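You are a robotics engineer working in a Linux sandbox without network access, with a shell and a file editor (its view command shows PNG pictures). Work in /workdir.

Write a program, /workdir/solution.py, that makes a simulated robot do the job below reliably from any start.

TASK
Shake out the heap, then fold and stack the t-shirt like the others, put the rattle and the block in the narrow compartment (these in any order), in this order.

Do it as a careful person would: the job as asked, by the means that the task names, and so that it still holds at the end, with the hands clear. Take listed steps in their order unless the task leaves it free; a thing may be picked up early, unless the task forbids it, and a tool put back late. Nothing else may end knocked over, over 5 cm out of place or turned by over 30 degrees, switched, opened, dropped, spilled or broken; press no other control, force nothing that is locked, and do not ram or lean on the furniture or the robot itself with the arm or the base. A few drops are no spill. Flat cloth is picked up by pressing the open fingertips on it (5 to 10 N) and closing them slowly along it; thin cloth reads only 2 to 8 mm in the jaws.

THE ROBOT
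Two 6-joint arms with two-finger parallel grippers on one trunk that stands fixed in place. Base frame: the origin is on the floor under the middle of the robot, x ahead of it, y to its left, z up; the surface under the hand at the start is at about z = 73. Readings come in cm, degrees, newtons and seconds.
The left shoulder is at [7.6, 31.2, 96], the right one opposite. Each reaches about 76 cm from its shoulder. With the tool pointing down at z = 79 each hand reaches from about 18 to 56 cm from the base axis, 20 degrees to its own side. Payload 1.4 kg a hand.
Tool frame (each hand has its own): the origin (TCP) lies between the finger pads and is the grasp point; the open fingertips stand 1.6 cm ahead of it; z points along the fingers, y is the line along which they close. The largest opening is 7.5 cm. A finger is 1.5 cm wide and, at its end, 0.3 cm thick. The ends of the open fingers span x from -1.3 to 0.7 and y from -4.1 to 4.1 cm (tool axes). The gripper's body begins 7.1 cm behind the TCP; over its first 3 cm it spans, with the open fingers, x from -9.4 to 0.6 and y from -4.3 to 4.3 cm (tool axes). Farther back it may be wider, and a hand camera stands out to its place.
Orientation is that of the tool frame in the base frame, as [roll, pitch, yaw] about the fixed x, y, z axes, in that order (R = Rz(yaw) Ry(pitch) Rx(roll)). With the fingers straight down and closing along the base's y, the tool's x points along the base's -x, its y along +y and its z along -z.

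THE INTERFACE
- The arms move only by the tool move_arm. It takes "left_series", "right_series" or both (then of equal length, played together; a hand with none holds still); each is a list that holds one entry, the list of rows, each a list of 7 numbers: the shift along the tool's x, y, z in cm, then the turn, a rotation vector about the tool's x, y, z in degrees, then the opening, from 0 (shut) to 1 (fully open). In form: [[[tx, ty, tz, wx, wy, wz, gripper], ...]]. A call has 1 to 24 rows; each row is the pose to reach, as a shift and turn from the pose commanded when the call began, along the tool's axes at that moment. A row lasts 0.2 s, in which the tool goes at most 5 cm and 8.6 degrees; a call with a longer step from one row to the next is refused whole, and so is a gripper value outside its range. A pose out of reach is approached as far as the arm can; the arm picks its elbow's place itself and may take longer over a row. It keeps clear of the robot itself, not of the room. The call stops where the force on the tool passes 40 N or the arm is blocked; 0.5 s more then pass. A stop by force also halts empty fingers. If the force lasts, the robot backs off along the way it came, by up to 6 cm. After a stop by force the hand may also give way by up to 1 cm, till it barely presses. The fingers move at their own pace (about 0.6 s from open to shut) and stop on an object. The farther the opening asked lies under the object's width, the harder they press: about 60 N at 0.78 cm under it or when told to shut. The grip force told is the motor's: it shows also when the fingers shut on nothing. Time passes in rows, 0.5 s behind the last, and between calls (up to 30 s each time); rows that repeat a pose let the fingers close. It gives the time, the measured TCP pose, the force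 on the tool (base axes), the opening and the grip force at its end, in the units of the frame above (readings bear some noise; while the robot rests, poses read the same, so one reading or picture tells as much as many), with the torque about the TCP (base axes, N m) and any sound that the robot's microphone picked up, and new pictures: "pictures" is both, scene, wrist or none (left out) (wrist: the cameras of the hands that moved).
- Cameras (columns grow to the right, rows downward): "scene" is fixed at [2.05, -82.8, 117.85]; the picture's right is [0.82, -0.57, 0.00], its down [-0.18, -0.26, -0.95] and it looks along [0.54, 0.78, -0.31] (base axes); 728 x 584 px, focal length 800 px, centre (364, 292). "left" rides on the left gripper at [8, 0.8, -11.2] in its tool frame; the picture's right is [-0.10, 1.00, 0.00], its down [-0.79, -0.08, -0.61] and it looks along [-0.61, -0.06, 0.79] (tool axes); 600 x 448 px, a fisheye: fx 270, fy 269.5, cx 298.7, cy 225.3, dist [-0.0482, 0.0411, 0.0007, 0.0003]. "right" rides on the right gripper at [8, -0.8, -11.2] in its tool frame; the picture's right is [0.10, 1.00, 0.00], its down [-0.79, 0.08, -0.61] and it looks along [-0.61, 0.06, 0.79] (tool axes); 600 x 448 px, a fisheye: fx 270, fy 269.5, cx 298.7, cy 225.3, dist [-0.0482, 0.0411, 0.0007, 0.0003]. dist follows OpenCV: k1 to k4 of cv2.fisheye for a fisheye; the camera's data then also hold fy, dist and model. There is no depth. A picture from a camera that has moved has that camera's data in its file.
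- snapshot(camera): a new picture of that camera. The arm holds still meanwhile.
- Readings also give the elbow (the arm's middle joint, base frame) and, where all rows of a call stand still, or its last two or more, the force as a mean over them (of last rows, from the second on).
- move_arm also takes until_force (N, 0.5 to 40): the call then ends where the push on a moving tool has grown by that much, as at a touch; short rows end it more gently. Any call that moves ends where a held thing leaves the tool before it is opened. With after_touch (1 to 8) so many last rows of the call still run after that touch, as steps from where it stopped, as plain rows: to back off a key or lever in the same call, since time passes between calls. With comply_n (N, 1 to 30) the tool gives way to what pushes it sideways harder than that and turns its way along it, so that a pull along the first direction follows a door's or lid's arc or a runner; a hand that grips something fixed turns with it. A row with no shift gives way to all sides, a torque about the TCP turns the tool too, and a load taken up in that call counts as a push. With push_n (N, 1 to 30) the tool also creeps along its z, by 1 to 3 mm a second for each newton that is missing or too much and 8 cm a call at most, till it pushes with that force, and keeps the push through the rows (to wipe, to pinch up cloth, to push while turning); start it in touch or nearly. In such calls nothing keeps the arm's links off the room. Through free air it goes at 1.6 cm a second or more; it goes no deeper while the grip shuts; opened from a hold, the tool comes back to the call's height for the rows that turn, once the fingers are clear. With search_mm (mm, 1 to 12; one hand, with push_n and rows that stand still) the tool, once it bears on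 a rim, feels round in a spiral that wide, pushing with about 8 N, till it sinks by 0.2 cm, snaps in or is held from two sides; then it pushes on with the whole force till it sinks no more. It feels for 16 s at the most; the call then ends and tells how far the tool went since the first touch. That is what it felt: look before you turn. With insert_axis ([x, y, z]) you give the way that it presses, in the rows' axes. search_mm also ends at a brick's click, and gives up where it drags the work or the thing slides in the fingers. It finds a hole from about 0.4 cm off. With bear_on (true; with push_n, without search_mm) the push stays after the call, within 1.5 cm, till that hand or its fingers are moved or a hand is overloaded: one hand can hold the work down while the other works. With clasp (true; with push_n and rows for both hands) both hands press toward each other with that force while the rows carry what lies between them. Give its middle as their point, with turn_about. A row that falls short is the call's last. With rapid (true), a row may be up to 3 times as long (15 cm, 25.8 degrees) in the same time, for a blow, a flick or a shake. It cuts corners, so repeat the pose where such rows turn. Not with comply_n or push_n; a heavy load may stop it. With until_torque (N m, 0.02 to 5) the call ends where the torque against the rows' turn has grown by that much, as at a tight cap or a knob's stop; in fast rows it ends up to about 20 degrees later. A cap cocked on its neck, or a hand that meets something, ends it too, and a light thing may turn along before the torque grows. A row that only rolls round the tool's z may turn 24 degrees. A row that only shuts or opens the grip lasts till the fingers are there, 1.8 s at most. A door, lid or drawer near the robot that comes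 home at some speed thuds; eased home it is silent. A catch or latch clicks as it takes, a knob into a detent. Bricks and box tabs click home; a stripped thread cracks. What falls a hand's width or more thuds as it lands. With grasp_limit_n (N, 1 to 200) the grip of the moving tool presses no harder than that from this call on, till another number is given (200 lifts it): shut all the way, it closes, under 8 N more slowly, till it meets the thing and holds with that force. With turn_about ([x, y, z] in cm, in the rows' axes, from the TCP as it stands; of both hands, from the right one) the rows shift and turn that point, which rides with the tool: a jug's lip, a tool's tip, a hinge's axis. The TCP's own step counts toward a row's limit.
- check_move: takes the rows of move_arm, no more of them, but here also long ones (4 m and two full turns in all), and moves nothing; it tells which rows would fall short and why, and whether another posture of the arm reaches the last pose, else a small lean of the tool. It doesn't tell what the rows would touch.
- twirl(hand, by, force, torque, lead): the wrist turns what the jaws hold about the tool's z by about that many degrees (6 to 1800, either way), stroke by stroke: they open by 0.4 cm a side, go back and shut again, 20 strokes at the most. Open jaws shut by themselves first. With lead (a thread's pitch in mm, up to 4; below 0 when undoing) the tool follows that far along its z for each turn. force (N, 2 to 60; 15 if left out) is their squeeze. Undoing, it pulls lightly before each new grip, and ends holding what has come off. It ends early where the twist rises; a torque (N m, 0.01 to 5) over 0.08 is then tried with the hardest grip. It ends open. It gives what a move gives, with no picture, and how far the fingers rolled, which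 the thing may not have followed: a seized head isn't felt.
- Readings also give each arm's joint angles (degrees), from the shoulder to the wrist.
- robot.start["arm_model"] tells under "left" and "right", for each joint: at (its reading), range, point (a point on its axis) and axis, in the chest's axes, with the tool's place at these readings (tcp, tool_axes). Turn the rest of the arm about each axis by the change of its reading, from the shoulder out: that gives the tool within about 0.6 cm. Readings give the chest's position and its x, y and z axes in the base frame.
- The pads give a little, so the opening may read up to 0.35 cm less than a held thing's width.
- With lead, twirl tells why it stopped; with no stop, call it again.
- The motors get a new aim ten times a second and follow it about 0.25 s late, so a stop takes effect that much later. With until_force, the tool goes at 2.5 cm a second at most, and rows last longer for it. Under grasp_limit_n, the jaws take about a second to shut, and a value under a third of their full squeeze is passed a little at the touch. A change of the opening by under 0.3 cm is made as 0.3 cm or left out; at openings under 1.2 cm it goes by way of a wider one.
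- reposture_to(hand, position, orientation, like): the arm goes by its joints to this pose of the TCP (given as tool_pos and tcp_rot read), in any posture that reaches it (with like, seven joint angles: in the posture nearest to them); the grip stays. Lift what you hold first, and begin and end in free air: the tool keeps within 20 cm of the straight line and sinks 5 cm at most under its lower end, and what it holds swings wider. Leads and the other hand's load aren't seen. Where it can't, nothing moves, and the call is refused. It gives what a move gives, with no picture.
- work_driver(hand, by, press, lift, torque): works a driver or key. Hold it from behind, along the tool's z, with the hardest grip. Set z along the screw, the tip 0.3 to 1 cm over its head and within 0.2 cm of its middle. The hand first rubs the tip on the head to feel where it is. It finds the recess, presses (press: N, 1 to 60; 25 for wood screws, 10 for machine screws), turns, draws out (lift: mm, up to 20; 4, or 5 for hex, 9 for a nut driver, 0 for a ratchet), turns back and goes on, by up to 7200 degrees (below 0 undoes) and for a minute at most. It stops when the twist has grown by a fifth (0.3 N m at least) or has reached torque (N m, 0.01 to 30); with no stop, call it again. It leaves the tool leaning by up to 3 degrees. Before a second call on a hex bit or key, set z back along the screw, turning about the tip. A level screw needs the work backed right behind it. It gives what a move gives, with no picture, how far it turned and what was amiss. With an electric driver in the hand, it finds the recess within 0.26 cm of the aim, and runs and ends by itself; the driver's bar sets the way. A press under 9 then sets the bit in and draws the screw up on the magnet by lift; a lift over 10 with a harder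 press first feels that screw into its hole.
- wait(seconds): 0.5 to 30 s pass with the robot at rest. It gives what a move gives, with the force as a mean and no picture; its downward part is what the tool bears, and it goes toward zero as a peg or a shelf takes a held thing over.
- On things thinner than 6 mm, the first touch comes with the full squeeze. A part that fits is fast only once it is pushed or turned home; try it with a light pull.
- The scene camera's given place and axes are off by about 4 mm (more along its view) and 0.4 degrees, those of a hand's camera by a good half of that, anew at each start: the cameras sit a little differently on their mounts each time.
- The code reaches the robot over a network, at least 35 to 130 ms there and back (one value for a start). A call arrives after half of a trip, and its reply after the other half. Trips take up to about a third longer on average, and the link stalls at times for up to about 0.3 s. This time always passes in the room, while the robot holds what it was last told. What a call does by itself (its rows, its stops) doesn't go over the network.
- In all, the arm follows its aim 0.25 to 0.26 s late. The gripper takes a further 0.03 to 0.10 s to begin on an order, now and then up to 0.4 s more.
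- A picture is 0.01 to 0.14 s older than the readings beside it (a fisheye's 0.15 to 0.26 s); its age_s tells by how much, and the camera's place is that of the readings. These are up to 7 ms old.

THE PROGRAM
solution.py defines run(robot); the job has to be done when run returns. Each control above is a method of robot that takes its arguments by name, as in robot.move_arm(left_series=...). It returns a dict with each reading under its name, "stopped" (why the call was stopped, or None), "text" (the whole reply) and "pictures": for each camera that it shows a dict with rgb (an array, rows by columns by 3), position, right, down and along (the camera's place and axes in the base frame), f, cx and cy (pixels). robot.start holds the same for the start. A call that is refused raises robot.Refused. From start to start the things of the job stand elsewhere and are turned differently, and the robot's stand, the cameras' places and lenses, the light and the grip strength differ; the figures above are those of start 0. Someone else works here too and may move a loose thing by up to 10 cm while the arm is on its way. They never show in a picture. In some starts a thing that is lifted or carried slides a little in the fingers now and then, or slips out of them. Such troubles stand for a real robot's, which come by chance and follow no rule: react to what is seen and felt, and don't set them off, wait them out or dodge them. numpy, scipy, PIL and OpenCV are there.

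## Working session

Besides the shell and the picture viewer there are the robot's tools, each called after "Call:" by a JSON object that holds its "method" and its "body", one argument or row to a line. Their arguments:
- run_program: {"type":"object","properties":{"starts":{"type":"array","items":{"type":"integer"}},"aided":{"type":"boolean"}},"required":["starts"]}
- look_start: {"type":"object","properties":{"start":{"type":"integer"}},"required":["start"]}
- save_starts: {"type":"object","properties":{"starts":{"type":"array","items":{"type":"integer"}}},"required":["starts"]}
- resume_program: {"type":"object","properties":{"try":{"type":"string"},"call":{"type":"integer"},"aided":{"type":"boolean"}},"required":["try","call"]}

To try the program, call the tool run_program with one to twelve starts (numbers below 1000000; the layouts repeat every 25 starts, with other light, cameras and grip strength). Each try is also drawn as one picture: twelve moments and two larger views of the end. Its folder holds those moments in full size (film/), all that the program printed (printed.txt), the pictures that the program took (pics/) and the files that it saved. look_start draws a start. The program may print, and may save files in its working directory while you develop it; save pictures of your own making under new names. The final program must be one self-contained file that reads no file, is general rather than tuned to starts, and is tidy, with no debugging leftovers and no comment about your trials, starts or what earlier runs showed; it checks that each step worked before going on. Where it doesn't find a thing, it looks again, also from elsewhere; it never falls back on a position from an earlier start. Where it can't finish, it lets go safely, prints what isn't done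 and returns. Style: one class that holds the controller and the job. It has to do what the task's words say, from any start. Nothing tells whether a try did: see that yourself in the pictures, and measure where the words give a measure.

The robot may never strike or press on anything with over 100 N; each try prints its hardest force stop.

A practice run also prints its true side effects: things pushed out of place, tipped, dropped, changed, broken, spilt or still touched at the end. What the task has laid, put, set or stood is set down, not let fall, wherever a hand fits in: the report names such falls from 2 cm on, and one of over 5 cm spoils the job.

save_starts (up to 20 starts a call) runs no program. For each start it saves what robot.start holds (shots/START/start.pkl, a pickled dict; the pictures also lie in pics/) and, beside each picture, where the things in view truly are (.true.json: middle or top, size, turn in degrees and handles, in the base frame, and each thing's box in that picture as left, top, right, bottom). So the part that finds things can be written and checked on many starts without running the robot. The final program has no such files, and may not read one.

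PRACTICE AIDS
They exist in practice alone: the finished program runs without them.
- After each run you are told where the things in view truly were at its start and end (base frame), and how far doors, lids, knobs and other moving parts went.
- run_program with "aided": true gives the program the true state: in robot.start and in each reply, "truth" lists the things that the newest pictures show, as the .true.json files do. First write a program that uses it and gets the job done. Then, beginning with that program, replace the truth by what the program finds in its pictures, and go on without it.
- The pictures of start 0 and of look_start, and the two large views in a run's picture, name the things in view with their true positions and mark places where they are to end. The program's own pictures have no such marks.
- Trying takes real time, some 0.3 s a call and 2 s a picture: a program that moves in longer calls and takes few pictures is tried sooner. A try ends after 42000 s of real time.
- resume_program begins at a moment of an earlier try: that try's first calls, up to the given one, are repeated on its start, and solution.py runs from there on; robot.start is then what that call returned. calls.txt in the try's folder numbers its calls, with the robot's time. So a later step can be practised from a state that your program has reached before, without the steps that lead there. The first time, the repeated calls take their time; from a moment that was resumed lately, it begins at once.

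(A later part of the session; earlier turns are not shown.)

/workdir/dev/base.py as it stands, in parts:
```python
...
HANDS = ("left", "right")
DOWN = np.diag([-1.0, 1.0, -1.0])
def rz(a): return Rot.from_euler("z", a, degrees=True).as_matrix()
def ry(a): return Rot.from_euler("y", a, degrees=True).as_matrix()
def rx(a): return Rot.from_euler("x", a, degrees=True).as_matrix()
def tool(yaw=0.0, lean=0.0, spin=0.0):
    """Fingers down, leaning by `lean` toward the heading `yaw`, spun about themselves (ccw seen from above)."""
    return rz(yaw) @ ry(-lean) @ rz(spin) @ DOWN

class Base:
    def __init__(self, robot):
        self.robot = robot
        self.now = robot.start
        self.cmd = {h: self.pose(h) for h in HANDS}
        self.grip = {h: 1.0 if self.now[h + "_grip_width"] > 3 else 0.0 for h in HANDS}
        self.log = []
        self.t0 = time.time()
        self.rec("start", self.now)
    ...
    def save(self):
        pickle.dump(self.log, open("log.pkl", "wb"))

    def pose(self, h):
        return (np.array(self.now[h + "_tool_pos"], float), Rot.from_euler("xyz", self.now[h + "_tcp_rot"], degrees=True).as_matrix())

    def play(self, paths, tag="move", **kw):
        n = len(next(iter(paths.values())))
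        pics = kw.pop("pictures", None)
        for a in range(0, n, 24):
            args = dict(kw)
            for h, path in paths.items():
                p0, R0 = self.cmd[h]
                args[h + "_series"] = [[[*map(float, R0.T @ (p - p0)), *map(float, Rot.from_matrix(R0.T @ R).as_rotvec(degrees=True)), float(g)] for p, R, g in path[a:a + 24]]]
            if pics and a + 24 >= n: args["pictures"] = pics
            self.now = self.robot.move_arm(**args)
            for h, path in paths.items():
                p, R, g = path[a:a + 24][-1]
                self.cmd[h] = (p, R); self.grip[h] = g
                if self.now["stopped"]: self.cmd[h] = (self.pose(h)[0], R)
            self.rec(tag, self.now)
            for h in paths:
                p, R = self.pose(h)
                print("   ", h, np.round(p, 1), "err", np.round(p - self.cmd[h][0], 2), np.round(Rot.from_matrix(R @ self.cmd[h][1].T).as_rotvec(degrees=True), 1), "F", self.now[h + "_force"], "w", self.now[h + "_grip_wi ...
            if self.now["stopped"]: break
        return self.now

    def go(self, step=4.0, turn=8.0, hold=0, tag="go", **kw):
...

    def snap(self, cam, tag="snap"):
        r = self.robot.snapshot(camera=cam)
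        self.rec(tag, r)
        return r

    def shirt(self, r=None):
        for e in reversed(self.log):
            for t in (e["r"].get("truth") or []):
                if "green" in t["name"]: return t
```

```bash
cd /workdir && ls -R runs/003_start7 && cut -c1-700 runs/003_start7/printed.txt | head -90; cat runs/003_start7/calls.txt | cut -c1-300
```

```text
runs/003_start7:
calls.txt
film
film.png
log.pkl
pics
printed.txt
solution.py

runs/003_start7/film:
00_0s.png
01_1s.png
02_1s.png
03_4s.png
04_6s.png
05_6s.png
06_8s.png
07_8s.png
08_12s.png
09_14s.png
10_14s.png
11_14s.png

runs/003_start7/pics:
000_left.json
000_left.png
000_right.json
000_right.png
000_scene.json
000_scene.png
001_left.json
001_left.png
001_right.json
001_right.png
001_scene.json
001_scene.png
002_left.json
002_left.png
002_right.json
002_right.png
003_right.json
003_right.png
004_scene.json
004_scene.png
006_right.json
006_right.png
006_scene.json
006_scene.png
007_right.json
007_right.png
007_scene.json
007_scene.png
008_right.json
008_right.png
009_scene.json
009_scene.png
010_right.json
010_right.png
010_scene.json
010_scene.png
0 start wall 0.0 clock 0.0 stop None
[{'name': 'green baby t-shirt', 'centre': [41.3, -3.2, 75.3], 'corners': [[30.8, -9.7, 74.4], [45.8, -13.6, 75.3], [51.7, -5.0, 73.2], [38.5, 8.6, 73.5]], 'top_z': 79.0, 'own_corners': [[32.3, -4.2, 73.2], [38.6, -10.8, 74.5], [45.9, -12.5, 74.1], [38.9, 7.3, 73.1]], 'lies_open': 0.24, 'neck': [51.6, -7.6, 74.4]}, {'name': 'rattle', 'centre': [31.7, 32.6, 74.6], 'size': [11.4, 3.8, 3.3], 'yaw': 120.0, 'tilt': 0, 'foot_top_z': [73.0, 76.3]}, {'name': 'narrow compartment', 'top': [61.8, -35.4, 73.6], 'size': [23.4, 7.7], 'yaw': -92.0}, {'name': 'block', 'centre': [43.2, 16.3, 74.9], 'size': [3.8, 3.8, 3.8], 'yaw': -137.0, 'tilt':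 0, 'foot_top_z': [73.0, 76.8]}, {'name': 'folded baby t-shirt', 
1 go wall 3.9 clock 1.0 stop None
    left [ 28.3  39.1 101.8] err [-4.68 17.12 -3.24] [ -1.8 -15.1  14. ] F [1.4, -0.2, 0.7] w 7.5 0.0 [-16.1, 5.8, 0.0, 91.0, 87.2, 93.3, -21.6]
    right [ 31.6 -12.3 100. ] err [-1.37  1.69 -4.98] [  4.2 -15.6 -22.6] F [-1.4, -0.6, -1.3] w 7.5 0.1 [31.0, 21.7, 0.0, 74.9, 87.5, 89.3, 23.9]
clock: 1.0
left_tool_pos: [28.32, 39.12, 101.76]
left_tcp_rot: [178.4, -4.9, 174.4]
left_force: [1.4, -0.2, 0.7]
left_wrist_torque: [0.0, 0.0, -0.01]
left_grip_width: 7.5
left_grip_force: 0.0
left_joint angles: [-16.1, 5.8, 0.0, 91.0, 87.2, 93.3, -21.6]
left_elbow: [10.5, 31.29, 122.31]
right_tool_pos: [31.63, -12.31, 100.02]
right_tcp_rot: [-179.0, -4.0, -173.0]
right_force: [-1.4, -0.6, -1.3]
right_wrist_torque: [0.03, 0.0, -0.02]
right_grip_width: 7.5
right_grip_force: 0.1
right_joint angles: [31.0, 21.7, 0.0, 74.9, 87.5, 89.3, 23.9]
right_elbow: [16.1, -23.9, 120.5]
right hand out of reach, approached as far as the arm can: row 2 (row 2: joint 4 at its end (1 is at the shoulder); short by 0.5 cm and 2.0 degrees)
left joints allow a turn about the tool's z of: [0.0, 0.0]
right joints allow a turn about the tool's z of: [90.0, -150.0]
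chest position: [-0.02, -0.02, 96.01]
chest axes: [[1.0, 0.0, 0.0], [0.0, 1.0, 0.0], [0.0, 0.0, 1.0]]
dict_keys(['stopped', 'text', 'clock', 'left_tool_pos', 'left_tcp_rot', 'left_force', 'left_wrist_torque', 'left_grip_width', 'left_grip_force', 'left_joint angles', 'left_elbow', 'right_tool_pos', 'right_tcp_rot', 'right_force', 'right_wrist_torque', 'right_grip_width', 'right_grip_force', 'right_joint angles', 'right_elbow', 'right hand out of reach, approached as far as the arm can', "left joints allow a turn about the tool's z of", "right joints allow a turn about the tool's z of", 'chest position', 'chest axes', 'truth', 'pictures'])
2 go wall 6.5 clock 2.3 stop None
    left [ 28.   40.2 101.8] err [-5.    5.22 -3.24] [  0.8 -14.7  -4.1] F [0.2, 1.0, 0.0] w 0.0 40.4 [-18.7, 6.5, 0.0, 90.3, 87.6, 93.2, -22.5]
    right [ 31.1 -16.   99.5] err [-6.9  19.   -5.49] [  0.4 -15.7   2.3] F [0.7, 0.3, 1.2] w 0.0 45.3 [24.8, 15.9, 0.0, 83.9, 84.2, 88.3, 22.5]
3 go wall 9.1 clock 4.1 stop None
    right [33.1  2.4 92.5] err [-6.2   7.57  0.52] [  2.3 -13.8  -9.6] F [-1.5, -2.1, -0.3] w 7.5 0.2 [48.2, 50.7, 0.0, 44.7, 87.7, 92.6, 28.4]
4 snap wall 9.8 clock None stop None
taken
dict_keys(['stopped', 'text', 'taken', 'truth', 'pictures'])
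{'stopped': None, 'text': 'right hand would fall short: row 1 (row 1: joint 4 at its end (1 is at the shoulder); short by 39.7 cm and 0.0 degrees; no clear posture reaches the last pose from here)', 'right hand would fall short': 'row 1 (row 1: joint 4 at its end (1 is at the shoulder); short by 39.7 cm and 0.0 degrees; no clear posture reaches the last pose from here)', 'truth': [{'name': 'green baby t-shirt', 'centre': [41.3, -3.2, 75.3], 'corners': [[30.8, -9.7, 74.4], [45.8, -13.6, 75.3], [51.7, -5.0, 73.2], [38.5, 8.6, 73.5]], 'top_z': 79.0, 'own_corners': [[32.3, -4.2, 73.2], [38.6, -10.8, 74.5], [45.9, -12.5, 74.1], [38.9, 7.3, 73.1]], 'lies_open': 0.24, 'neck': [51.6, -7.6, 74.4]}, {
target [32.28740819 -8.67934202 75.3       ]
5 go wall 12.9 clock 6.0 stop None
    right [28.1  0.2 80.6] err [-4.16  8.88 -1.45] [  1.6 -13.2  -9.3] F [-0.2, 1.1, 0.1] w 6.01 0.1 [53.9, 31.5, 0.0, 104.5, 35.7, 100.4, 42.4]
6 go wall 19.8 clock 8.0 stop None
    right [29.6  0.3 74.9] err [-2.65  8.98  0.31] [  2.1 -13.1  -8.9] F [-1.6, -2.9, 8.4] w 5.98 0.0 [52.0, 40.3, 0.0, 105.1, 25.6, 99.7, 40.2]
7 go wall 25.5 clock 9.8 stop None
    right [30.2  0.9 74.8] err [-2.09  9.62  0.25] [  3.3 -14.2  -9.3] F [-1.5, -1.9, 5.8] w 0.0 45.0 [52.1, 40.7, 0.0, 104.6, 24.1, 100.0, 40.5]
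clock: 9.8
left_tool_pos: [28.0, 40.24, 101.76]
left_tcp_rot: [178.7, -5.3, 176.2]
left_force: [0.1, -0.3, 0.4]
left_mean force: [-0.11, -0.21, -0.07]
left_wrist_torque: [-0.02, 0.01, 0.0]
left_grip_width: 0.0
left_grip_force: 40.3
left_joint angles: [-18.8, 6.5, 0.0, 90.3, 87.6, 93.2, -22.5]
left_elbow: [10.69, 31.59, 122.2]
right_tool_pos: [30.2, 0.94, 74.85]
right_tcp_rot: [-179.4, 14.5, -169.3]
right_force: [-1.5, -1.9, 5.8]
right_mean force: [-1.46, -0.83, 5.39]
right_wrist_torque: [0.0, 0.02, -0.04]
right_grip_width: 0.0
right_grip_force: 45.0
right_joint angles: [52.1, 40.7, 0.0, 104.6, 24.1, 100.0, 40.5]
right_elbow: [17.79, -14.79, 116.0]
right joints allow a turn about the tool's z of: [70.0, -160.0]
chest position: [-0.03, -0.02, 96.01]
chest axes: [[1.0, 0.0, 0.0001], [0.0, 1.0, 0.0], [-0.0001, 0.0, 1.0]]
8 go wall 28.5 clock 11.9 stop None
    right [32.9  2.4 95.9] err [-7.09  7.37  0.87] [  2.6 -14.   -9.4] F [-1.1, -0.5, -0.4] w 0.0 45.4 [50.4, 32.0, 0.0, 67.3, 70.5, 100.0, 39.0]
9 go wall 32.1 clock 14.4 stop None
    right [ 32.    1.2 120.5] err [-12.99   6.2    0.53] [  1.8 -13.4  -9.8] F [-0.4, -1.7, -3.2] w 0.0 45.2 [62.4, 9.9, 0.0, 54.6, 66.9, 127.0, 23.3]
1 1.0 s move_arm
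2 2.3 s move_arm
3 4.1 s move_arm
4 4.2 s snapshot
5 4.2 s check_move
6 6.0 s move_arm
7 8.0 s move_arm
8 9.8 s move_arm
9 11.9 s move_arm
10 14.4 s move_arm
```

View /workdir/runs/003_start7/film.png

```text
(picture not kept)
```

```bash
cd /workdir/dev && cat > k1.py <<'EOF'
import pickle, numpy as np
from base import *
np.set_printoptions(precision=2,suppress=True,linewidth=160)
def chain(m,q):
    T=np.eye(4); pts=[];axs=[]
    for i in range(7):
        a=np.array(m['axis'][i]);p=np.array(m['point'][i])
        pts.append(T[:3,:3]@p+T[:3,3]);axs.append(T[:3,:3]@a)
        if i==2: continue
        R=Rot.from_rotvec(a/np.linalg.norm(a)*np.radians(q[i]-m['at'][i])).as_matrix()
        A=np.eye(4);A[:3,:3]=R;A[:3,3]=p-R@p;T=T@A
    return np.array(pts),np.array(axs),T[:3,:3]@m['tcp']+T[:3,3],T[:3,:3]@np.array(m['tool_axes']).T
for s in (0,9):
  d=pickle.load(open(f'../shots/{s}/start.pkl','rb'))
  for h in HANDS:
    P,A,t,R=chain(d['arm_model'][h],[0,0,0,90,90,90,0])
    print(h);print(np.hstack([P,A]));print(t);print(R)
L=pickle.load(open('../runs/003_start7/log.pkl','rb'))
m=L[0]['r']['arm_model']
for e in L:
    r=e['r']
    if 'clock' not in r: continue
    h='right'
    P,A,t,R=chain(m[h],r[h+'_joint angles'])
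    Rm=Rot.from_euler('xyz',r[h+'_tcp_rot'],degrees=True).as_matrix()
    print(t+[0,0,96]-r[h+'_tool_pos'],Rot.from_matrix(R@Rm.T).as_rotvec(degrees=True), end=' ')
    if h in r['pictures']:
        p=r['pictures'][h]; print(Rm.T@(p['position']-r[h+'_tool_pos']),(Rm.T@np.array([p['right'],p['down'],p['along']]).T).T.ravel(),end='')
    print()
EOF
python3 k1.py
cat > cam.py <<'EOF'
import numpy as np, cv2
def camR(P): return np.array([P['right'],P['down'],P['along']],float).T
def project(P,X,R=None,t=None):
    R=camR(P) if R is None else R; t=P['position'] if t is None else t
    v=(np.asarray(X,float)-t)@R
    if 'dist' in P:
        r=np.hypot(v[...,0],v[...,1])+1e-9; th=np.arctan2(r,v[...,2]); k=P['dist']; t2=th*th
        d=th*(1+t2*(k[0]+t2*(k[1]+t2*(k[2]+t2*k[3]))))/r
        return np.stack([P['cx']+P['f']*d*v[...,0],P['cy']+P['fy']*d*v[...,1]],-1)
    z=np.maximum(v[...,2],1e-3)
    return np.stack([P['cx']+P['f']*v[...,0]/z,P['cy']+P['f']*v[...,1]/z],-1)
def rays(P,uv,R=None):
    R=camR(P) if R is None else R; uv=np.asarray(uv,float)
    x=(uv[...,0]-P['cx'])/P['f']; y=(uv[...,1]-P['cy'])/P.get('fy',P['f'])
    if 'dist' in P:
        d=np.hypot(x,y)+1e-9; th=np.linspace(0,1.7,400);k=P['dist'];t2=th*th
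        th=np.interp(d,th*(1+t2*(k[0]+t2*(k[1]+t2*(k[2]+t2*k[3])))),th)
        v=np.stack([x/d*np.sin(th),y/d*np.sin(th),np.cos(th)],-1)
    else:
        v=np.stack([x,y,np.ones_like(x)],-1); v/=np.linalg.norm(v,axis=-1,keepdims=True)
    return v@R.T
def top(P,z=73.3,x=(10,80),y=(-60,60),s=8,R=None,t=None):
    X,Y=np.meshgrid(np.arange(x[1],x[0],-1/s),np.arange(y[1],y[0],-1/s),indexing='ij')
    uv=project(P,np.stack([X,Y,np.full_like(X,z)],-1),R,t).astype(np.float32)
    return cv2.remap(P['rgb'],uv[...,0],uv[...,1],cv2.INTER_CUBIC)
EOF
python3 -c "
import pickle,numpy as np,cv2
for h in ('left','right'):
  ims=[]
  for s in range(20):
    d=pickle.load(open(f'../shots/{s}/start.pkl','rb'))
    P=d['pictures'][h]
    if h=='right': print(s,P['f'],P['fy'],P['cx'],P['cy'],P['dist'],P['rgb'].shape, d['pictures']['left']['f'])
    im=P['rgb'][:,:,::-1].copy()
    cv2.putText(im,str(s),(10,40),0,1.2,(0,0,255),2)
    ims.append(cv2.resize(im,(480,358),interpolation=cv2.INTER_AREA)[:270])
  cv2.imwrite(f'/tmp/m_{h}.png',np.vstack([np.hstack(ims[4*r:4*r+4]) for r in range(5)]))
"
```

```text
left
[[ 6.   30.   -4.09  0.    0.   -1.  ]
 [ 7.99 30.    0.    0.    1.    0.  ]
 [ 7.99 30.    0.    0.    0.    0.  ]
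 [ 8.   30.   26.4   0.    1.    0.  ]
 [32.5  30.   32.4   0.    1.    0.  ]
 [36.45 30.   25.01  1.   -0.    0.  ]
 [32.5  29.99 21.47 -0.   -0.    1.  ]]
[28.1  30.    8.37]
[[-1.  0.  0.]
 [ 0.  1.  0.]
 [-0.  0. -1.]]
right
[[  6.   -30.    -4.09   0.     0.     1.  ]
 [  8.   -30.     0.     0.     1.     0.  ]
 [  8.   -30.     0.     0.     0.     0.  ]
 [  8.   -29.99  26.4    0.     1.     0.  ]
 [ 32.5  -30.    32.4    0.     1.     0.  ]
 [ 36.45 -30.    25.    -1.    -0.     0.  ]
 [ 32.5  -30.    21.47   0.    -0.    -1.  ]]
[ 28.1  -30.     8.37]
[[-1.  0.  0.]
 [ 0.  1. -0.]
 [-0. -0. -1.]]
left
[[ 6.   30.   -4.09  0.    0.   -1.  ]
 [ 8.   30.    0.   -0.    1.    0.  ]
 [ 8.   30.    0.    0.    0.    0.  ]
 [ 7.99 30.   26.4  -0.    1.    0.  ]
 [32.5  30.   32.4  -0.    1.   -0.  ]
 [36.45 30.   25.    1.    0.   -0.  ]
 [32.5  30.01 21.47  0.   -0.    1.  ]]
[28.1  30.    8.37]
[[-1. -0. -0.]
 [-0.  1.  0.]
 [ 0. -0. -1.]]
right
[[  6.   -30.    -4.09   0.     0.     1.  ]
 [  8.   -30.     0.     0.     1.     0.  ]
 [  8.   -30.     0.     0.     0.     0.  ]
 [  8.   -30.    26.41   0.     1.     0.  ]
 [ 32.5  -29.99  32.4    0.     1.    -0.  ]
 [ 36.45 -30.    25.01  -1.    -0.    -0.  ]
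 [ 32.5  -30.    21.48   0.    -0.    -1.  ]]
[ 28.1  -30.     8.38]
[[-1. -0.  0.]
 [-0.  1. -0.]
 [-0. -0. -1.]]
[-0.   -0.05  0.  ] [-0.05 -0.03  0.  ] [  7.9   -0.84 -11.14] [ 0.1   1.   -0.   -0.79  0.08 -0.61 -0.61  0.06  0.79]
[-0.03  0.02 -0.  ] [-0.02  0.02  0.04] [  7.9   -0.84 -11.14] [ 0.09  1.   -0.   -0.79  0.07 -0.61 -0.61  0.06  0.79]
[ 0.01  0.01 -0.01] [-0.06  0.04 -0.05] [  7.88  -0.78 -11.15] [ 0.1   1.   -0.   -0.79  0.08 -0.61 -0.61  0.06  0.79]
[ 0.04 -0.    0.  ] [0.05 0.   0.02] [  7.89  -0.86 -11.2 ] [ 0.1   1.   -0.   -0.79  0.07 -0.61 -0.61  0.06  0.79]
[-0.01 -0.01  0.  ] [-0.02 -0.03  0.07] [  7.93  -0.85 -11.17] [ 0.1   1.   -0.   -0.79  0.07 -0.61 -0.61  0.06  0.79]
[ 0.01 -0.03 -0.03] [-0.05  0.07  0.01] [  7.9   -0.83 -11.16] [ 0.1   1.   -0.   -0.79  0.08 -0.61 -0.61  0.06  0.79]
[-0.02  0.01 -0.03] [-0.   -0.02  0.05] [  7.94  -0.84 -11.14] [ 0.1   1.   -0.   -0.79  0.08 -0.61 -0.61  0.06  0.79]
[ 0.03 -0.05  0.  ] [-0.06 -0.01 -0.05] 
[ 0.02 -0.01  0.04] [ 0.14 -0.07  0.08] [  7.97  -0.88 -11.12] [ 0.1   1.   -0.   -0.79  0.08 -0.61 -0.61  0.06  0.79]
0 270.0 269.5 298.7 225.3 [-0.0482  0.0411  0.0007  0.0003] (448, 600, 3) 270.0
1 270.0 269.5 298.7 225.3 [-0.0482  0.0411  0.0007  0.0003] (448, 600, 3) 270.0
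2 270.0 269.5 298.7 225.3 [-0.0482  0.0411  0.0007  0.0003] (448, 600, 3) 270.0
3 270.0 269.5 298.7 225.3 [-0.0482  0.0411  0.0007  0.0003] (448, 600, 3) 270.0
4 270.0 269.5 298.7 225.3 [-0.0482  0.0411  0.0007  0.0003] (448, 600, 3) 270.0
5 270.0 269.5 298.7 225.3 [-0.0482  0.0411  0.0007  0.0003] (448, 600, 3) 270.0
6 270.0 269.5 298.7 225.3 [-0.0482  0.0411  0.0007  0.0003] (448, 600, 3) 270.0
7 270.0 269.5 298.7 225.3 [-0.0482  0.0411  0.0007  0.0003] (448, 600, 3) 270.0
8 270.0 269.5 298.7 225.3 [-0.0482  0.0411  0.0007  0.0003] (448, 600, 3) 270.0
9 270.0 269.5 298.7 225.3 [-0.0482  0.0411  0.0007  0.0003] (448, 600, 3) 270.0
10 270.0 269.5 298.7 225.3 [-0.0482  0.0411  0.0007  0.0003] (448, 600, 3) 270.0
11 270.0 269.5 298.7 225.3 [-0.0482  0.0411  0.0007  0.0003] (448, 600, 3) 270.0
12 270.0 269.5 298.7 225.3 [-0.0482  0.0411  0.0007  0.0003] (448, 600, 3) 270.0
13 270.0 269.5 298.7 225.3 [-0.0482  0.0411  0.0007  0.0003] (448, 600, 3) 270.0
14 270.0 269.5 298.7 225.3 [-0.0482  0.0411  0.0007  0.0003] (448, 600, 3) 270.0
15 270.0 269.5 298.7 225.3 [-0.0482  0.0411  0.0007  0.0003] (448, 600, 3) 270.0
16 270.0 269.5 298.7 225.3 [-0.0482  0.0411  0.0007  0.0003] (448, 600, 3) 270.0
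17 270.0 269.5 298.7 225.3 [-0.0482  0.0411  0.0007  0.0003] (448, 600, 3) 270.0
18 270.0 269.5 298.7 225.3 [-0.0482  0.0411  0.0007  0.0003] (448, 600, 3) 270.0
19 270.0 269.5 298.7 225.3 [-0.0482  0.0411  0.0007  0.0003] (448, 600, 3) 270.0
```

View /tmp/m_right.png

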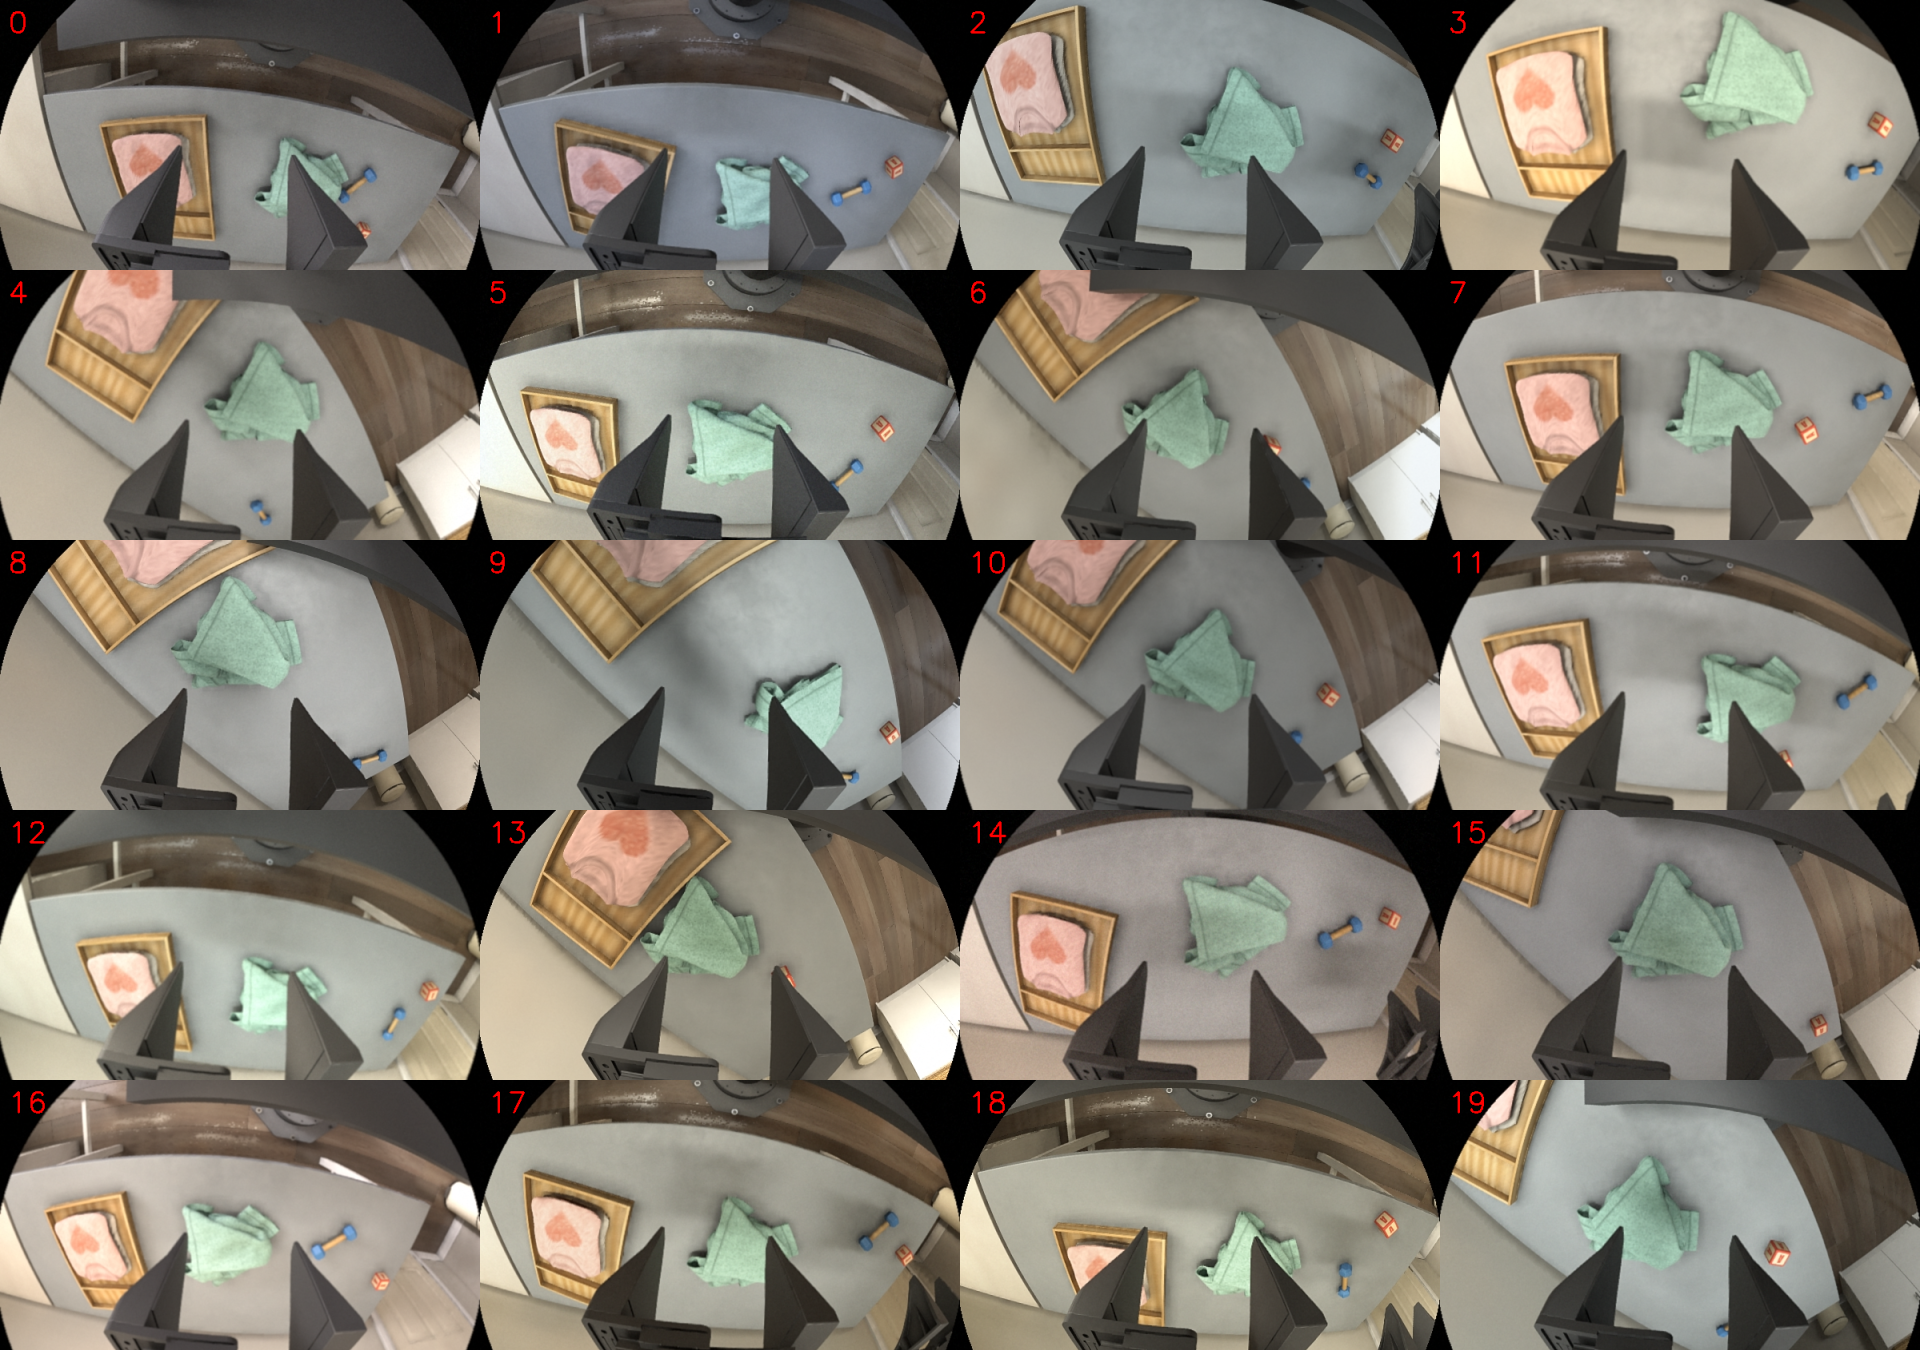

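```bash
cd /workdir/dev && python3 - <<'EOF'
s=open('base.py').read()
s=s.replace('''class Base:''','''SIDE = {"left": 1.0, "right": -1.0}
Q_LO = np.array([-145.0, -85, 5, -86, -85, -116]); Q_HI = np.array([145.0, 115, 172, 86, 85, 116])
def root(h): return np.array([6.0, 30.0 * SIDE[h], 96.0])
def heading(h, p): return np.degrees(np.arctan2(p[1] - root(h)[1], p[0] - root(h)[0]))
def fk(h, q):
    A = rz(q[0]); p = root(h) + A @ [2.0, 0, 0]
    A = A @ ry(q[1]); p = p + A @ [0, 0, 26.4]
    A = A @ ry(q[2] - 90); p = p + A @ [24.5, 0, 6.0]
    A = A @ ry(q[3] - 90); p = p + A @ [0, 0, -7.4]
    R = A @ rx(q[4]) @ rz(q[5]) @ DOWN
    return p + R @ [4.4, 0, 16.63], R
def ik(h, p, R):
    w = np.asarray(p, float) - R @ [4.4, 0, 16.63] - root(h)
    yaw = np.degrees(np.arctan2(w[1], w[0]))
    M = rz(-yaw) @ R @ DOWN
    pitch = np.arctan2(M[0, 2], M[2, 2]); roll = np.degrees(np.arcsin(np.clip(-M[1, 2], -1, 1))); spin = np.degrees(np.arctan2(M[1, 0], M[1, 1]))
    r = np.hypot(w[0], w[1]) - 2 + 7.4 * np.sin(pitch); z = w[2] + 7.4 * np.cos(pitch)
    a, b = 26.4, np.hypot(24.5, 6.0)
    c = (r * r + z * z - a * a - b * b) / (2 * a * b)
    if abs(c) > 0.975: return None
    bend = np.arccos(c)
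    q2 = np.degrees(np.arctan2(r, z) - np.arctan2(b * np.sin(bend), a + b * c))
    q3 = np.degrees(bend + np.arctan2(6.0, 24.5))
    q = np.array([yaw, q2, q3, (np.degrees(pitch) - q2 - q3 + 360) % 360 - 180, roll, spin])
    return q if np.all(q >= Q_LO) and np.all(q <= Q_HI) else None

class Base:''')
s=s.replace('''                if self.now["stopped"]: self.cmd[h] = (self.pose(h)[0], R)
''','''                if self.now["stopped"]: self.cmd[h] = (self.pose(h)[0], R)
                if any("out of reach" in k for k in self.now): self.cmd[h] = self.pose(h)
            known = ("_tool_pos", "_tcp_rot", "force", "torque", "_grip_width", "joint angles", "_elbow", "chest", "joints allow", "stopped", "text", "clock", "truth", "pictures")
            for k, v in self.now.items():
                if not any(x in k for x in known): print("   !!", k, v)
''')
s=s.replace('''        pics = kw.pop("pictures", None)
''','''        pics = kw.pop("pictures", None)
        for h, path in paths.items():
            bad = [i for i, (p, R, g) in enumerate(path) if ik(h, p, R) is None]
            if bad: print("   IK fails", h, bad, "of", n)
''')
s=s.replace('''    def snap(self''','''    def joints(self, h):
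        q = self.now[h + "_joint angles"]; s = SIDE[h]
        return np.array([-s * q[0], q[1], q[3], q[4], s * (q[5] - 90), s * q[6]])

    def swing(self, hold=0, tag="swing", step=4.5, turn=8.0, **kw):
        goals = {h: kw.pop(h) for h in HANDS if h in kw}
        seg = {}
        for h, (p, R, g) in goals.items():
            q0 = ik(h, *self.cmd[h])
            q0 = np.clip(self.joints(h), Q_LO, Q_HI) if q0 is None else q0
            q1 = ik(h, p, R); assert q1 is not None, (h, p)
            seg[h] = (q0, q1, self.grip[h] if g is None else g)
        for n in range(1, 200):
            paths = {h: [(*fk(h, q0 + (q1 - q0) * t), g) for t in np.arange(1, n + 1) / n] for h, (q0, q1, g) in seg.items()}
            if all(np.linalg.norm(a[0] - b[0]) < step and np.degrees(Rot.from_matrix(a[1] @ b[1].T).magnitude()) < turn for h, P in paths.items() for a, b in zip([self.cmd[h]] + P, P)): break
        return self.play({h: P + P[-1:] * hold for h, P in paths.items()}, tag=tag, **kw)

    def snap(self''')
open('base.py','w').write(s)
EOF
python3 -c "
from base import *
import pickle
d=pickle.load(open('../shots/7/start.pkl','rb'))
class R: start=d
b=Base(R)
for h in HANDS: print(b.joints(h),ik(h,*b.pose(h)),fk(h,b.joints(h))[0],b.pose(h)[0])
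for lean in (-30,-20,-10,0,15,30,45,60,75,90):
  print('lean',lean,end=': ')
  for z in (75,85,95,100,105,110,115,120,130):
    ok=[r for r in range(5,90) if ik('right',[6+r,-30,z],tool(0,lean)) is not None]
    print(z,(min(ok),max(ok)) if ok else '-',end=' ')
  print()
"
cat > e1.py <<'EOF'

def run(robot):
    b = Base(robot)
    try:
        s = b.shirt(); c = np.array(s["centre"]); nk = np.array(s["neck"])
        r = b.swing(right=([38, -8, 98], tool(35, 0, -35), 1), left=([38, 25, 98], tool(0, 0), 1), hold=2, pictures="both")
        r = b.swing(right=([42, -5, 88], tool(35, 0, -35), 1), hold=2, pictures="wrist")
        a = np.degrees(np.arctan2(*(nk - c)[1::-1]))
        p = c + rz(a + 23) @ np.array([-9.0, -5.5, 0]); print("target", p)
        b.swing(right=([p[0], p[1], 82], tool(20, 0), 0.8), hold=2, pictures="both")
        r = b.go(right=([p[0], p[1], 74.6], None, 0.8), step=1.5, hold=2, pictures="both")
        r = b.go(right=(None, None, 0.0), hold=3, pictures="wrist")
        print(r["text"])
        b.go(right=([40, -5, 95], tool(30, 15), 0), step=2.5, hold=2, pictures="scene")
        print(b.shirt())
        b.swing(right=([42, -5, 125], tool(35, 50), 0), step=3, hold=4, pictures="both")
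        print(b.shirt())
        b.swing(left=([35, 22, 100], tool(-15, 30, -60), 1), hold=4, pictures="both")
        print(b.shirt())
    finally:
        b.save()
EOF
cat base.py e1.py > ../solution.py
cat > show.py <<'EOF'
import sys,glob,cv2,numpy as np,os
run=sorted(glob.glob(f'/workdir/runs/{sys.argv[1]}*'))[-1]
pat=sys.argv[2] if len(sys.argv)>2 else '*'
cols=int(sys.argv[3]) if len(sys.argv)>3 else 4
a=int(sys.argv[4]) if len(sys.argv)>4 else 1
b=int(sys.argv[5]) if len(sys.argv)>5 else 9999
W=int(sys.argv[6]) if len(sys.argv)>6 else 1920//cols
fs=[f for f in sorted(glob.glob(f'{run}/pics/*{pat}*.png')) if a<=int(os.path.basename(f).split('_')[0])<=b]
H=int(W*.78);ims=[]
for f in fs:
    im=cv2.resize(cv2.imread(f),(W,H),interpolation=cv2.INTER_AREA);cv2.putText(im,os.path.basename(f)[:-4],(4,18),0,.6,(0,0,255),2);ims.append(im)
while len(ims)%cols: ims.append(np.zeros((H,W,3),np.uint8))
cv2.imwrite('/tmp/v.png',np.vstack([np.hstack(ims[i:i+cols]) for i in range(0,len(ims),cols)]));print(run,len(fs))
EOF
```

```text
0 start wall 0.0 clock 0.0 stop None
[ 32.5   4.5  93.4  81.6   0.9 -32.4] [ 32.56141959   4.41836122  93.46031846  81.53248475   0.92914103
 -32.36619418] [ 26.2327237   45.99446415 100.87186083] [ 26.21  46.02 100.88]
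[ 31.6  16.7  84.   79.1  -0.3 -31.4] [ 31.64426338  16.77076895  83.90928354  79.11616928  -0.24181519
 -31.44409516] [ 31.33540079 -11.82430402  98.57862028] [ 31.34 -11.77  98.58]
lean -30: 75 (5, 35) 85 (5, 30) 95 (9, 11) 100 - 105 - 110 - 115 - 120 - 130 - 
lean -20: 75 (5, 40) 85 (5, 36) 95 (5, 24) 100 - 105 - 110 - 115 - 120 - 130 - 
lean -10: 75 (5, 44) 85 (5, 42) 95 (5, 33) 100 - 105 - 110 - 115 - 120 - 130 - 
lean 0: 75 (7, 48) 85 (5, 47) 95 (5, 41) 100 (11, 33) 105 - 110 - 115 - 120 - 130 - 
lean 15: 75 (14, 55) 85 (5, 53) 95 (5, 49) 100 (8, 46) 105 (14, 40) 110 - 115 - 120 - 130 - 
lean 30: 75 (20, 61) 85 (8, 60) 95 (5, 56) 100 (6, 53) 105 (9, 50) 110 (14, 45) 115 (25, 34) 120 - 130 - 
lean 45: 75 (26, 67) 85 (20, 66) 95 (9, 63) 100 (9, 61) 105 (9, 58) 110 (9, 54) 115 (12, 49) 120 (19, 42) 130 - 
lean 60: 75 (34, 71) 85 (30, 71) 95 (17, 69) 100 (13, 67) 105 (13, 65) 110 (13, 62) 115 (13, 58) 120 (13, 52) 130 (26, 32) 
lean 75: 75 (48, 74) 85 (35, 75) 95 (27, 74) 100 (20, 73) 105 (17, 71) 110 (15, 69) 115 (15, 66) 120 (15, 62) 130 (15, 49) 
lean 90: 75 (60, 74) 85 (54, 76) 95 (36, 77) 100 (32, 76) 105 (23, 75) 110 (20, 73) 115 (17, 71) 120 (17, 68) 130 (17, 60) 
```

Call:
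{"method": "run_program", "body": {
  "starts": [7],
  "aided": true
}}

```text
start 7: the program crashed; ended at 0 s after 0 calls; force stops 0; side effects: none; picture: runs/004_start7/film.png
truly, at the start (base frame, cm): green baby t-shirt middle [41.3, -3.2, 75.3], its own corners (two of the hem, then the upper outer ends) [[32.3, -4.2, 73.2], [38.6, -10.8, 74.5], [45.9, -12.5, 74.1], [38.9, 7.3, 73.1]], the middle of its top edge [51.6, -7.6, 74.4], 24% lying open; rattle middle [31.7, 32.6, 74.6], turned 120.0 degrees; narrow compartment top [61.8, -35.4, 73.6], turned -92.0 degrees; block middle [43.2, 16.3, 74.9], turned -137.0 degrees; folded baby t-shirt middle [44.0, -35.2, 76.6], turned -91.0 degrees; folded baby t-shirt middle [44.6, -34.7, 74.6], turned -93.0 degrees; wooden gift tray middle [48.9, -35.0, 74.3], turned -92.0 degrees
truly, at the end (base frame, cm): green baby t-shirt middle [41.3, -3.2, 75.3], its own corners (two of the hem, then the upper outer ends) [[32.3, -4.2, 73.2], [38.6, -10.8, 74.5], [45.9, -12.5, 74.1], [38.9, 7.3, 73.1]], the middle of its top edge [51.6, -7.6, 74.4], 24% lying open; rattle middle [31.7, 32.6, 74.6], turned 120.0 degrees; narrow compartment top [61.8, -35.4, 73.6], turned -92.0 degrees; block middle [43.2, 16.3, 74.9], turned -137.0 degrees; folded baby t-shirt middle [44.0, -35.2, 76.6], turned -91.0 degrees; folded baby t-shirt middle [44.6, -34.7, 74.6], turned -93.0 degrees; wooden gift tray middle [48.9, -35.0, 74.3], turned -92.0 degrees
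0 start wall 0.0 clock 0.0 stop None
Traceback (most recent call last):
  File "solution.py", line 133, in run
    r = b.swing(right=([38, -8, 98], tool(35, 0, -35), 1), left=([38, 25, 98], tool(0, 0), 1), hold=2, pictures="both")
  File "solution.py", line 112, in swing
    q1 = ik(h, p, R); assert q1 is not None, (h, p)
                             ^^^^^^^^^^^^^^
AssertionError: ('right', [38, -8, 98])
```

```bash
cd /workdir/dev && python3 show.py 0 '*' 4
```

```text
Traceback (most recent call last):
  File "/workdir/dev/show.py", line 13, in <module>
    cv2.imwrite('/tmp/v.png',np.vstack([np.hstack(ims[i:i+cols]) for i in range(0,len(ims),cols)]));print(run,len(fs))
                             ~~~~~~~~~^^^^^^^^^^^^^^^^^^^^^^^^^^^^^^^^^^^^^^^^^^^^^^^^^^^^^^^^^^^^
    return _nx.concatenate(arrs, 0, dtype=dtype, casting=casting)
           ~~~~~~~~~~~~~~~^^^^^^^^^^^^^^^^^^^^^^^^^^^^^^^^^^^^^^^
ValueError: need at least one array to concatenate
```

View /tmp/v.png

```text
The path /tmp/v.png does not exist. Please provide a valid path.
```

```bash
cd /workdir/dev && sed -i 's/\[38, -8, 98\]/[38, -8, 95]/; s/\[42, -5, 125\], tool(35, 50)/[42, -5, 123], tool(35, 60)/' e1.py && cat base.py e1.py > ../solution.py
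```

```text
(no output)
```

Call:
{"method": "run_program", "body": {
  "starts": [7],
  "aided": true
}}

```text
start 7: the program ran to its end; ended at 20 s after 8 calls; force stops 0; side effects: baby tee is still touched; picture: runs/005_start7/film.png
truly, at the start (base frame, cm): green baby t-shirt middle [41.3, -3.2, 75.3], its own corners (two of the hem, then the upper outer ends) [[32.3, -4.2, 73.2], [38.6, -10.8, 74.5], [45.9, -12.5, 74.1], [38.9, 7.3, 73.1]], the middle of its top edge [51.6, -7.6, 74.4], 24% lying open; rattle middle [31.7, 32.6, 74.6], turned 120.0 degrees; narrow compartment top [61.8, -35.4, 73.6], turned -92.0 degrees; block middle [43.2, 16.3, 74.9], turned -137.0 degrees; folded baby t-shirt middle [44.0, -35.2, 76.6], turned -91.0 degrees; folded baby t-shirt middle [44.6, -34.7, 74.6], turned -93.0 degrees; wooden gift tray middle [48.9, -35.0, 74.3], turned -92.0 degrees
truly, at the end (base frame, cm): green baby t-shirt middle [44.9, -2.7, 110.7], its own corners (two of the hem, then the upper outer ends) [[43.2, -3.4, 119.9], [52.1, -4.5, 117.5], [49.9, -3.7, 94.1], [43.5, -7.8, 101.7]], the middle of its top edge [45.9, -1.2, 95.7], 11% lying open; rattle middle [31.7, 32.6, 74.6], turned 120.0 degrees; narrow compartment top [61.8, -35.4, 73.6], turned -92.0 degrees; block middle [43.2, 16.3, 74.9], turned -137.0 degrees; light switch rocker middle [73.5, 37.0, 114.3], turned to -7.0 degrees (shut -7.0, open 7.0)
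truly, parts that move: light switch rocker turns from -7 (shut) to 7 (open) degrees: -7 at the start, -7 to -7 on the way, -7 at the end
.1, 0.0, 104.8, 33.9, 90.0, 16.7]
5 go wall 40.0 clock 9.6 stop None
    right [32.4 -8.5 74.9] err [0.12 0.16 0.32] [ 0.6 -0.2  0. ] F [0.4, 0.0, 1.4] w 0.4 59.0 [36.8, 40.9, 0.0, 105.1, 33.4, 89.7, 16.8]
clock: 9.6
left_tool_pos: [37.79, 25.03, 98.1]
left_tcp_rot: [-179.9, 0.0, 179.8]
left_force: [-0.6, 0.0, 0.1]
left_mean force: [-0.34, 0.04, -0.1]
left_wrist_torque: [0.01, 0.03, 0.01]
left_grip_width: 7.5
left_grip_force: 0.0
left_joint angles: [7.8, 20.7, 0.0, 79.8, 79.5, 89.9, 7.6]
left_elbow: [17.2, 28.49, 120.7]
right_tool_pos: [32.41, -8.52, 74.92]
right_tcp_rot: [179.5, 0.4, -160.0]
right_force: [0.4, 0.0, 1.4]
right_mean force: [0.07, 0.01, 1.74]
right_wrist_torque: [0.01, 0.0, 0.04]
right_grip_width: 0.4
right_grip_force: 59.0
right_joint angles: [36.8, 40.9, 0.0, 105.1, 33.4, 89.7, 16.8]
right_elbow: [21.4, -18.42, 115.89]
right joints allow a turn about the tool's z of: [100.0, -140.0]
chest position: [-0.02, -0.02, 96.01]
chest axes: [[1.0, 0.0, 0.0], [0.0, 1.0, 0.0], [0.0, 0.0, 1.0]]
6 go wall 64.7 clock 12.3 stop None
    right [40. -5. 95.] err [-0.05  0.03 -0.05] [ 0.3  0.3 -0.5] F [-0.6, -0.2, -1.4] w 0.4 58.9 [36.3, 29.6, 0.0, 73.4, 62.2, 91.4, 6.7]
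{'name': 'green baby t-shirt', 'centre': [44.9, -3.7, 83.1], 'corners': [[36.8, -1.4, 73.6], [45.9, -14.3, 74.1], [52.4, -7.3, 73.9], [46.4, 3.1, 84.1]], 'top_z': 99.2, 'own_corners': [[40.3, -4.0, 91.1], [51.0, -7.1, 87.6], [45.4, -12.5, 73.1], [38.0, -0.7, 73.1]], 'lies_open': 0.14, 'neck': [51.7, -8.0, 74.1]}
7 swing wall 94.8 clock 15.9 stop None
    right [ 42.   -5.1 122.5] err [ 0.05 -0.08 -0.54] [-0.6  1.4 -0.5] F [0.0, 0.6, 0.0] w 0.4 59.1 [34.5, 10.5, 0.0, 51.5, 59.4, 89.9, 0.3]
{'name': 'green baby t-shirt', 'centre': [44.8, -2.9, 110.7], 'corners': [[38.8, -6.0, 101.9], [52.4, -5.7, 117.5], [51.9, -0.3, 95.4], [42.4, 2.8, 95.1]], 'top_z': 128.4, 'own_corners': [[43.2, -3.4, 119.9], [52.1, -4.6, 117.5], [49.7, -4.1, 94.1], [43.2, -7.9, 101.7]], 'lies_open': 0.11, 'neck': [45.7, -1.7, 95.7]}
8 swing wall 122.1 clock 19.5 stop None
    left [35.1 21.9 99.9] err [ 0.08 -0.11 -0.08] [-0.2  0.4  0.3] F [0.9, 0.2, 0.7] w 7.5 0.0 [24.7, -14.5, 0.0, 117.4, 47.8, 94.7, -51.2]
{'name': 'green baby t-shirt', 'centre': [44.9, -2.7, 110.7], 'corners': [[39.0, -6.0, 101.8], [52.4, -5.5, 117.5], [52.1, 0.2, 95.5], [42.7, 3.5, 95.2]], 'top_z': 128.4, 'own_corners': [[43.2, -3.4, 119.9], [52.2, -4.5, 117.5], [49.9, -3.7, 94.1], [43.5, -7.8, 101.7]], 'lies_open': 0.11, 'neck': [45.9, -1.1, 95.7]}
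```

```bash
cd /workdir/dev && python3 show.py 005 '*' 4; head -12 ../runs/005*/printed.txt
```

```text
/workdir/runs/005_start7 14
0 start wall 0.0 clock 0.0 stop None
1 swing wall 4.5 clock 2.2 stop None
    left [37.8 25.  98.1] err [-0.24  0.01  0.1 ] [-0.1  0.1 -0.2] F [-0.2, -0.6, -0.2] w 7.5 0.1 [7.8, 20.7, 0.0, 79.8, 79.5, 89.9, 7.6]
    right [37.8 -8.1 95.1] err [-0.17 -0.06  0.13] [-0.  -0.3 -0. ] F [-0.7, -0.2, -1.0] w 7.5 0.2 [31.3, 34.8, 0.0, 65.5, 79.4, 90.2, 31.2]
2 swing wall 6.6 clock 3.6 stop None
    right [42.1 -5.1 88.3] err [ 0.08 -0.13  0.3 ] [-0.1 -0.2  0.2] F [-2.2, -0.2, 0.5] w 7.5 0.3 [31.6, 50.1, 0.0, 54.9, 74.9, 90.2, 31.4]
target [32.28740819 -8.67934202 75.3       ]
3 swing wall 9.5 clock 5.4 stop None
    right [32.4 -9.  82. ] err [ 0.06 -0.29  0.01] [-0.3  0.3 -0.1] F [1.1, 1.3, -0.6] w 6.01 0.1 [36.5, 32.3, 0.0, 100.8, 47.4, 90.0, 16.6]
4 go wall 19.7 clock 7.4 stop None
    right [32.4 -8.6 75. ] err [0.12 0.04 0.37] [ 0.1 -0.2  0.1] F [0.3, 0.0, 2.1] w 6.01 0.0 [36.8, 41.1, 0.0, 104.8, 33.9, 90.0, 16.7]
5 go wall 40.0 clock 9.6 stop None
```

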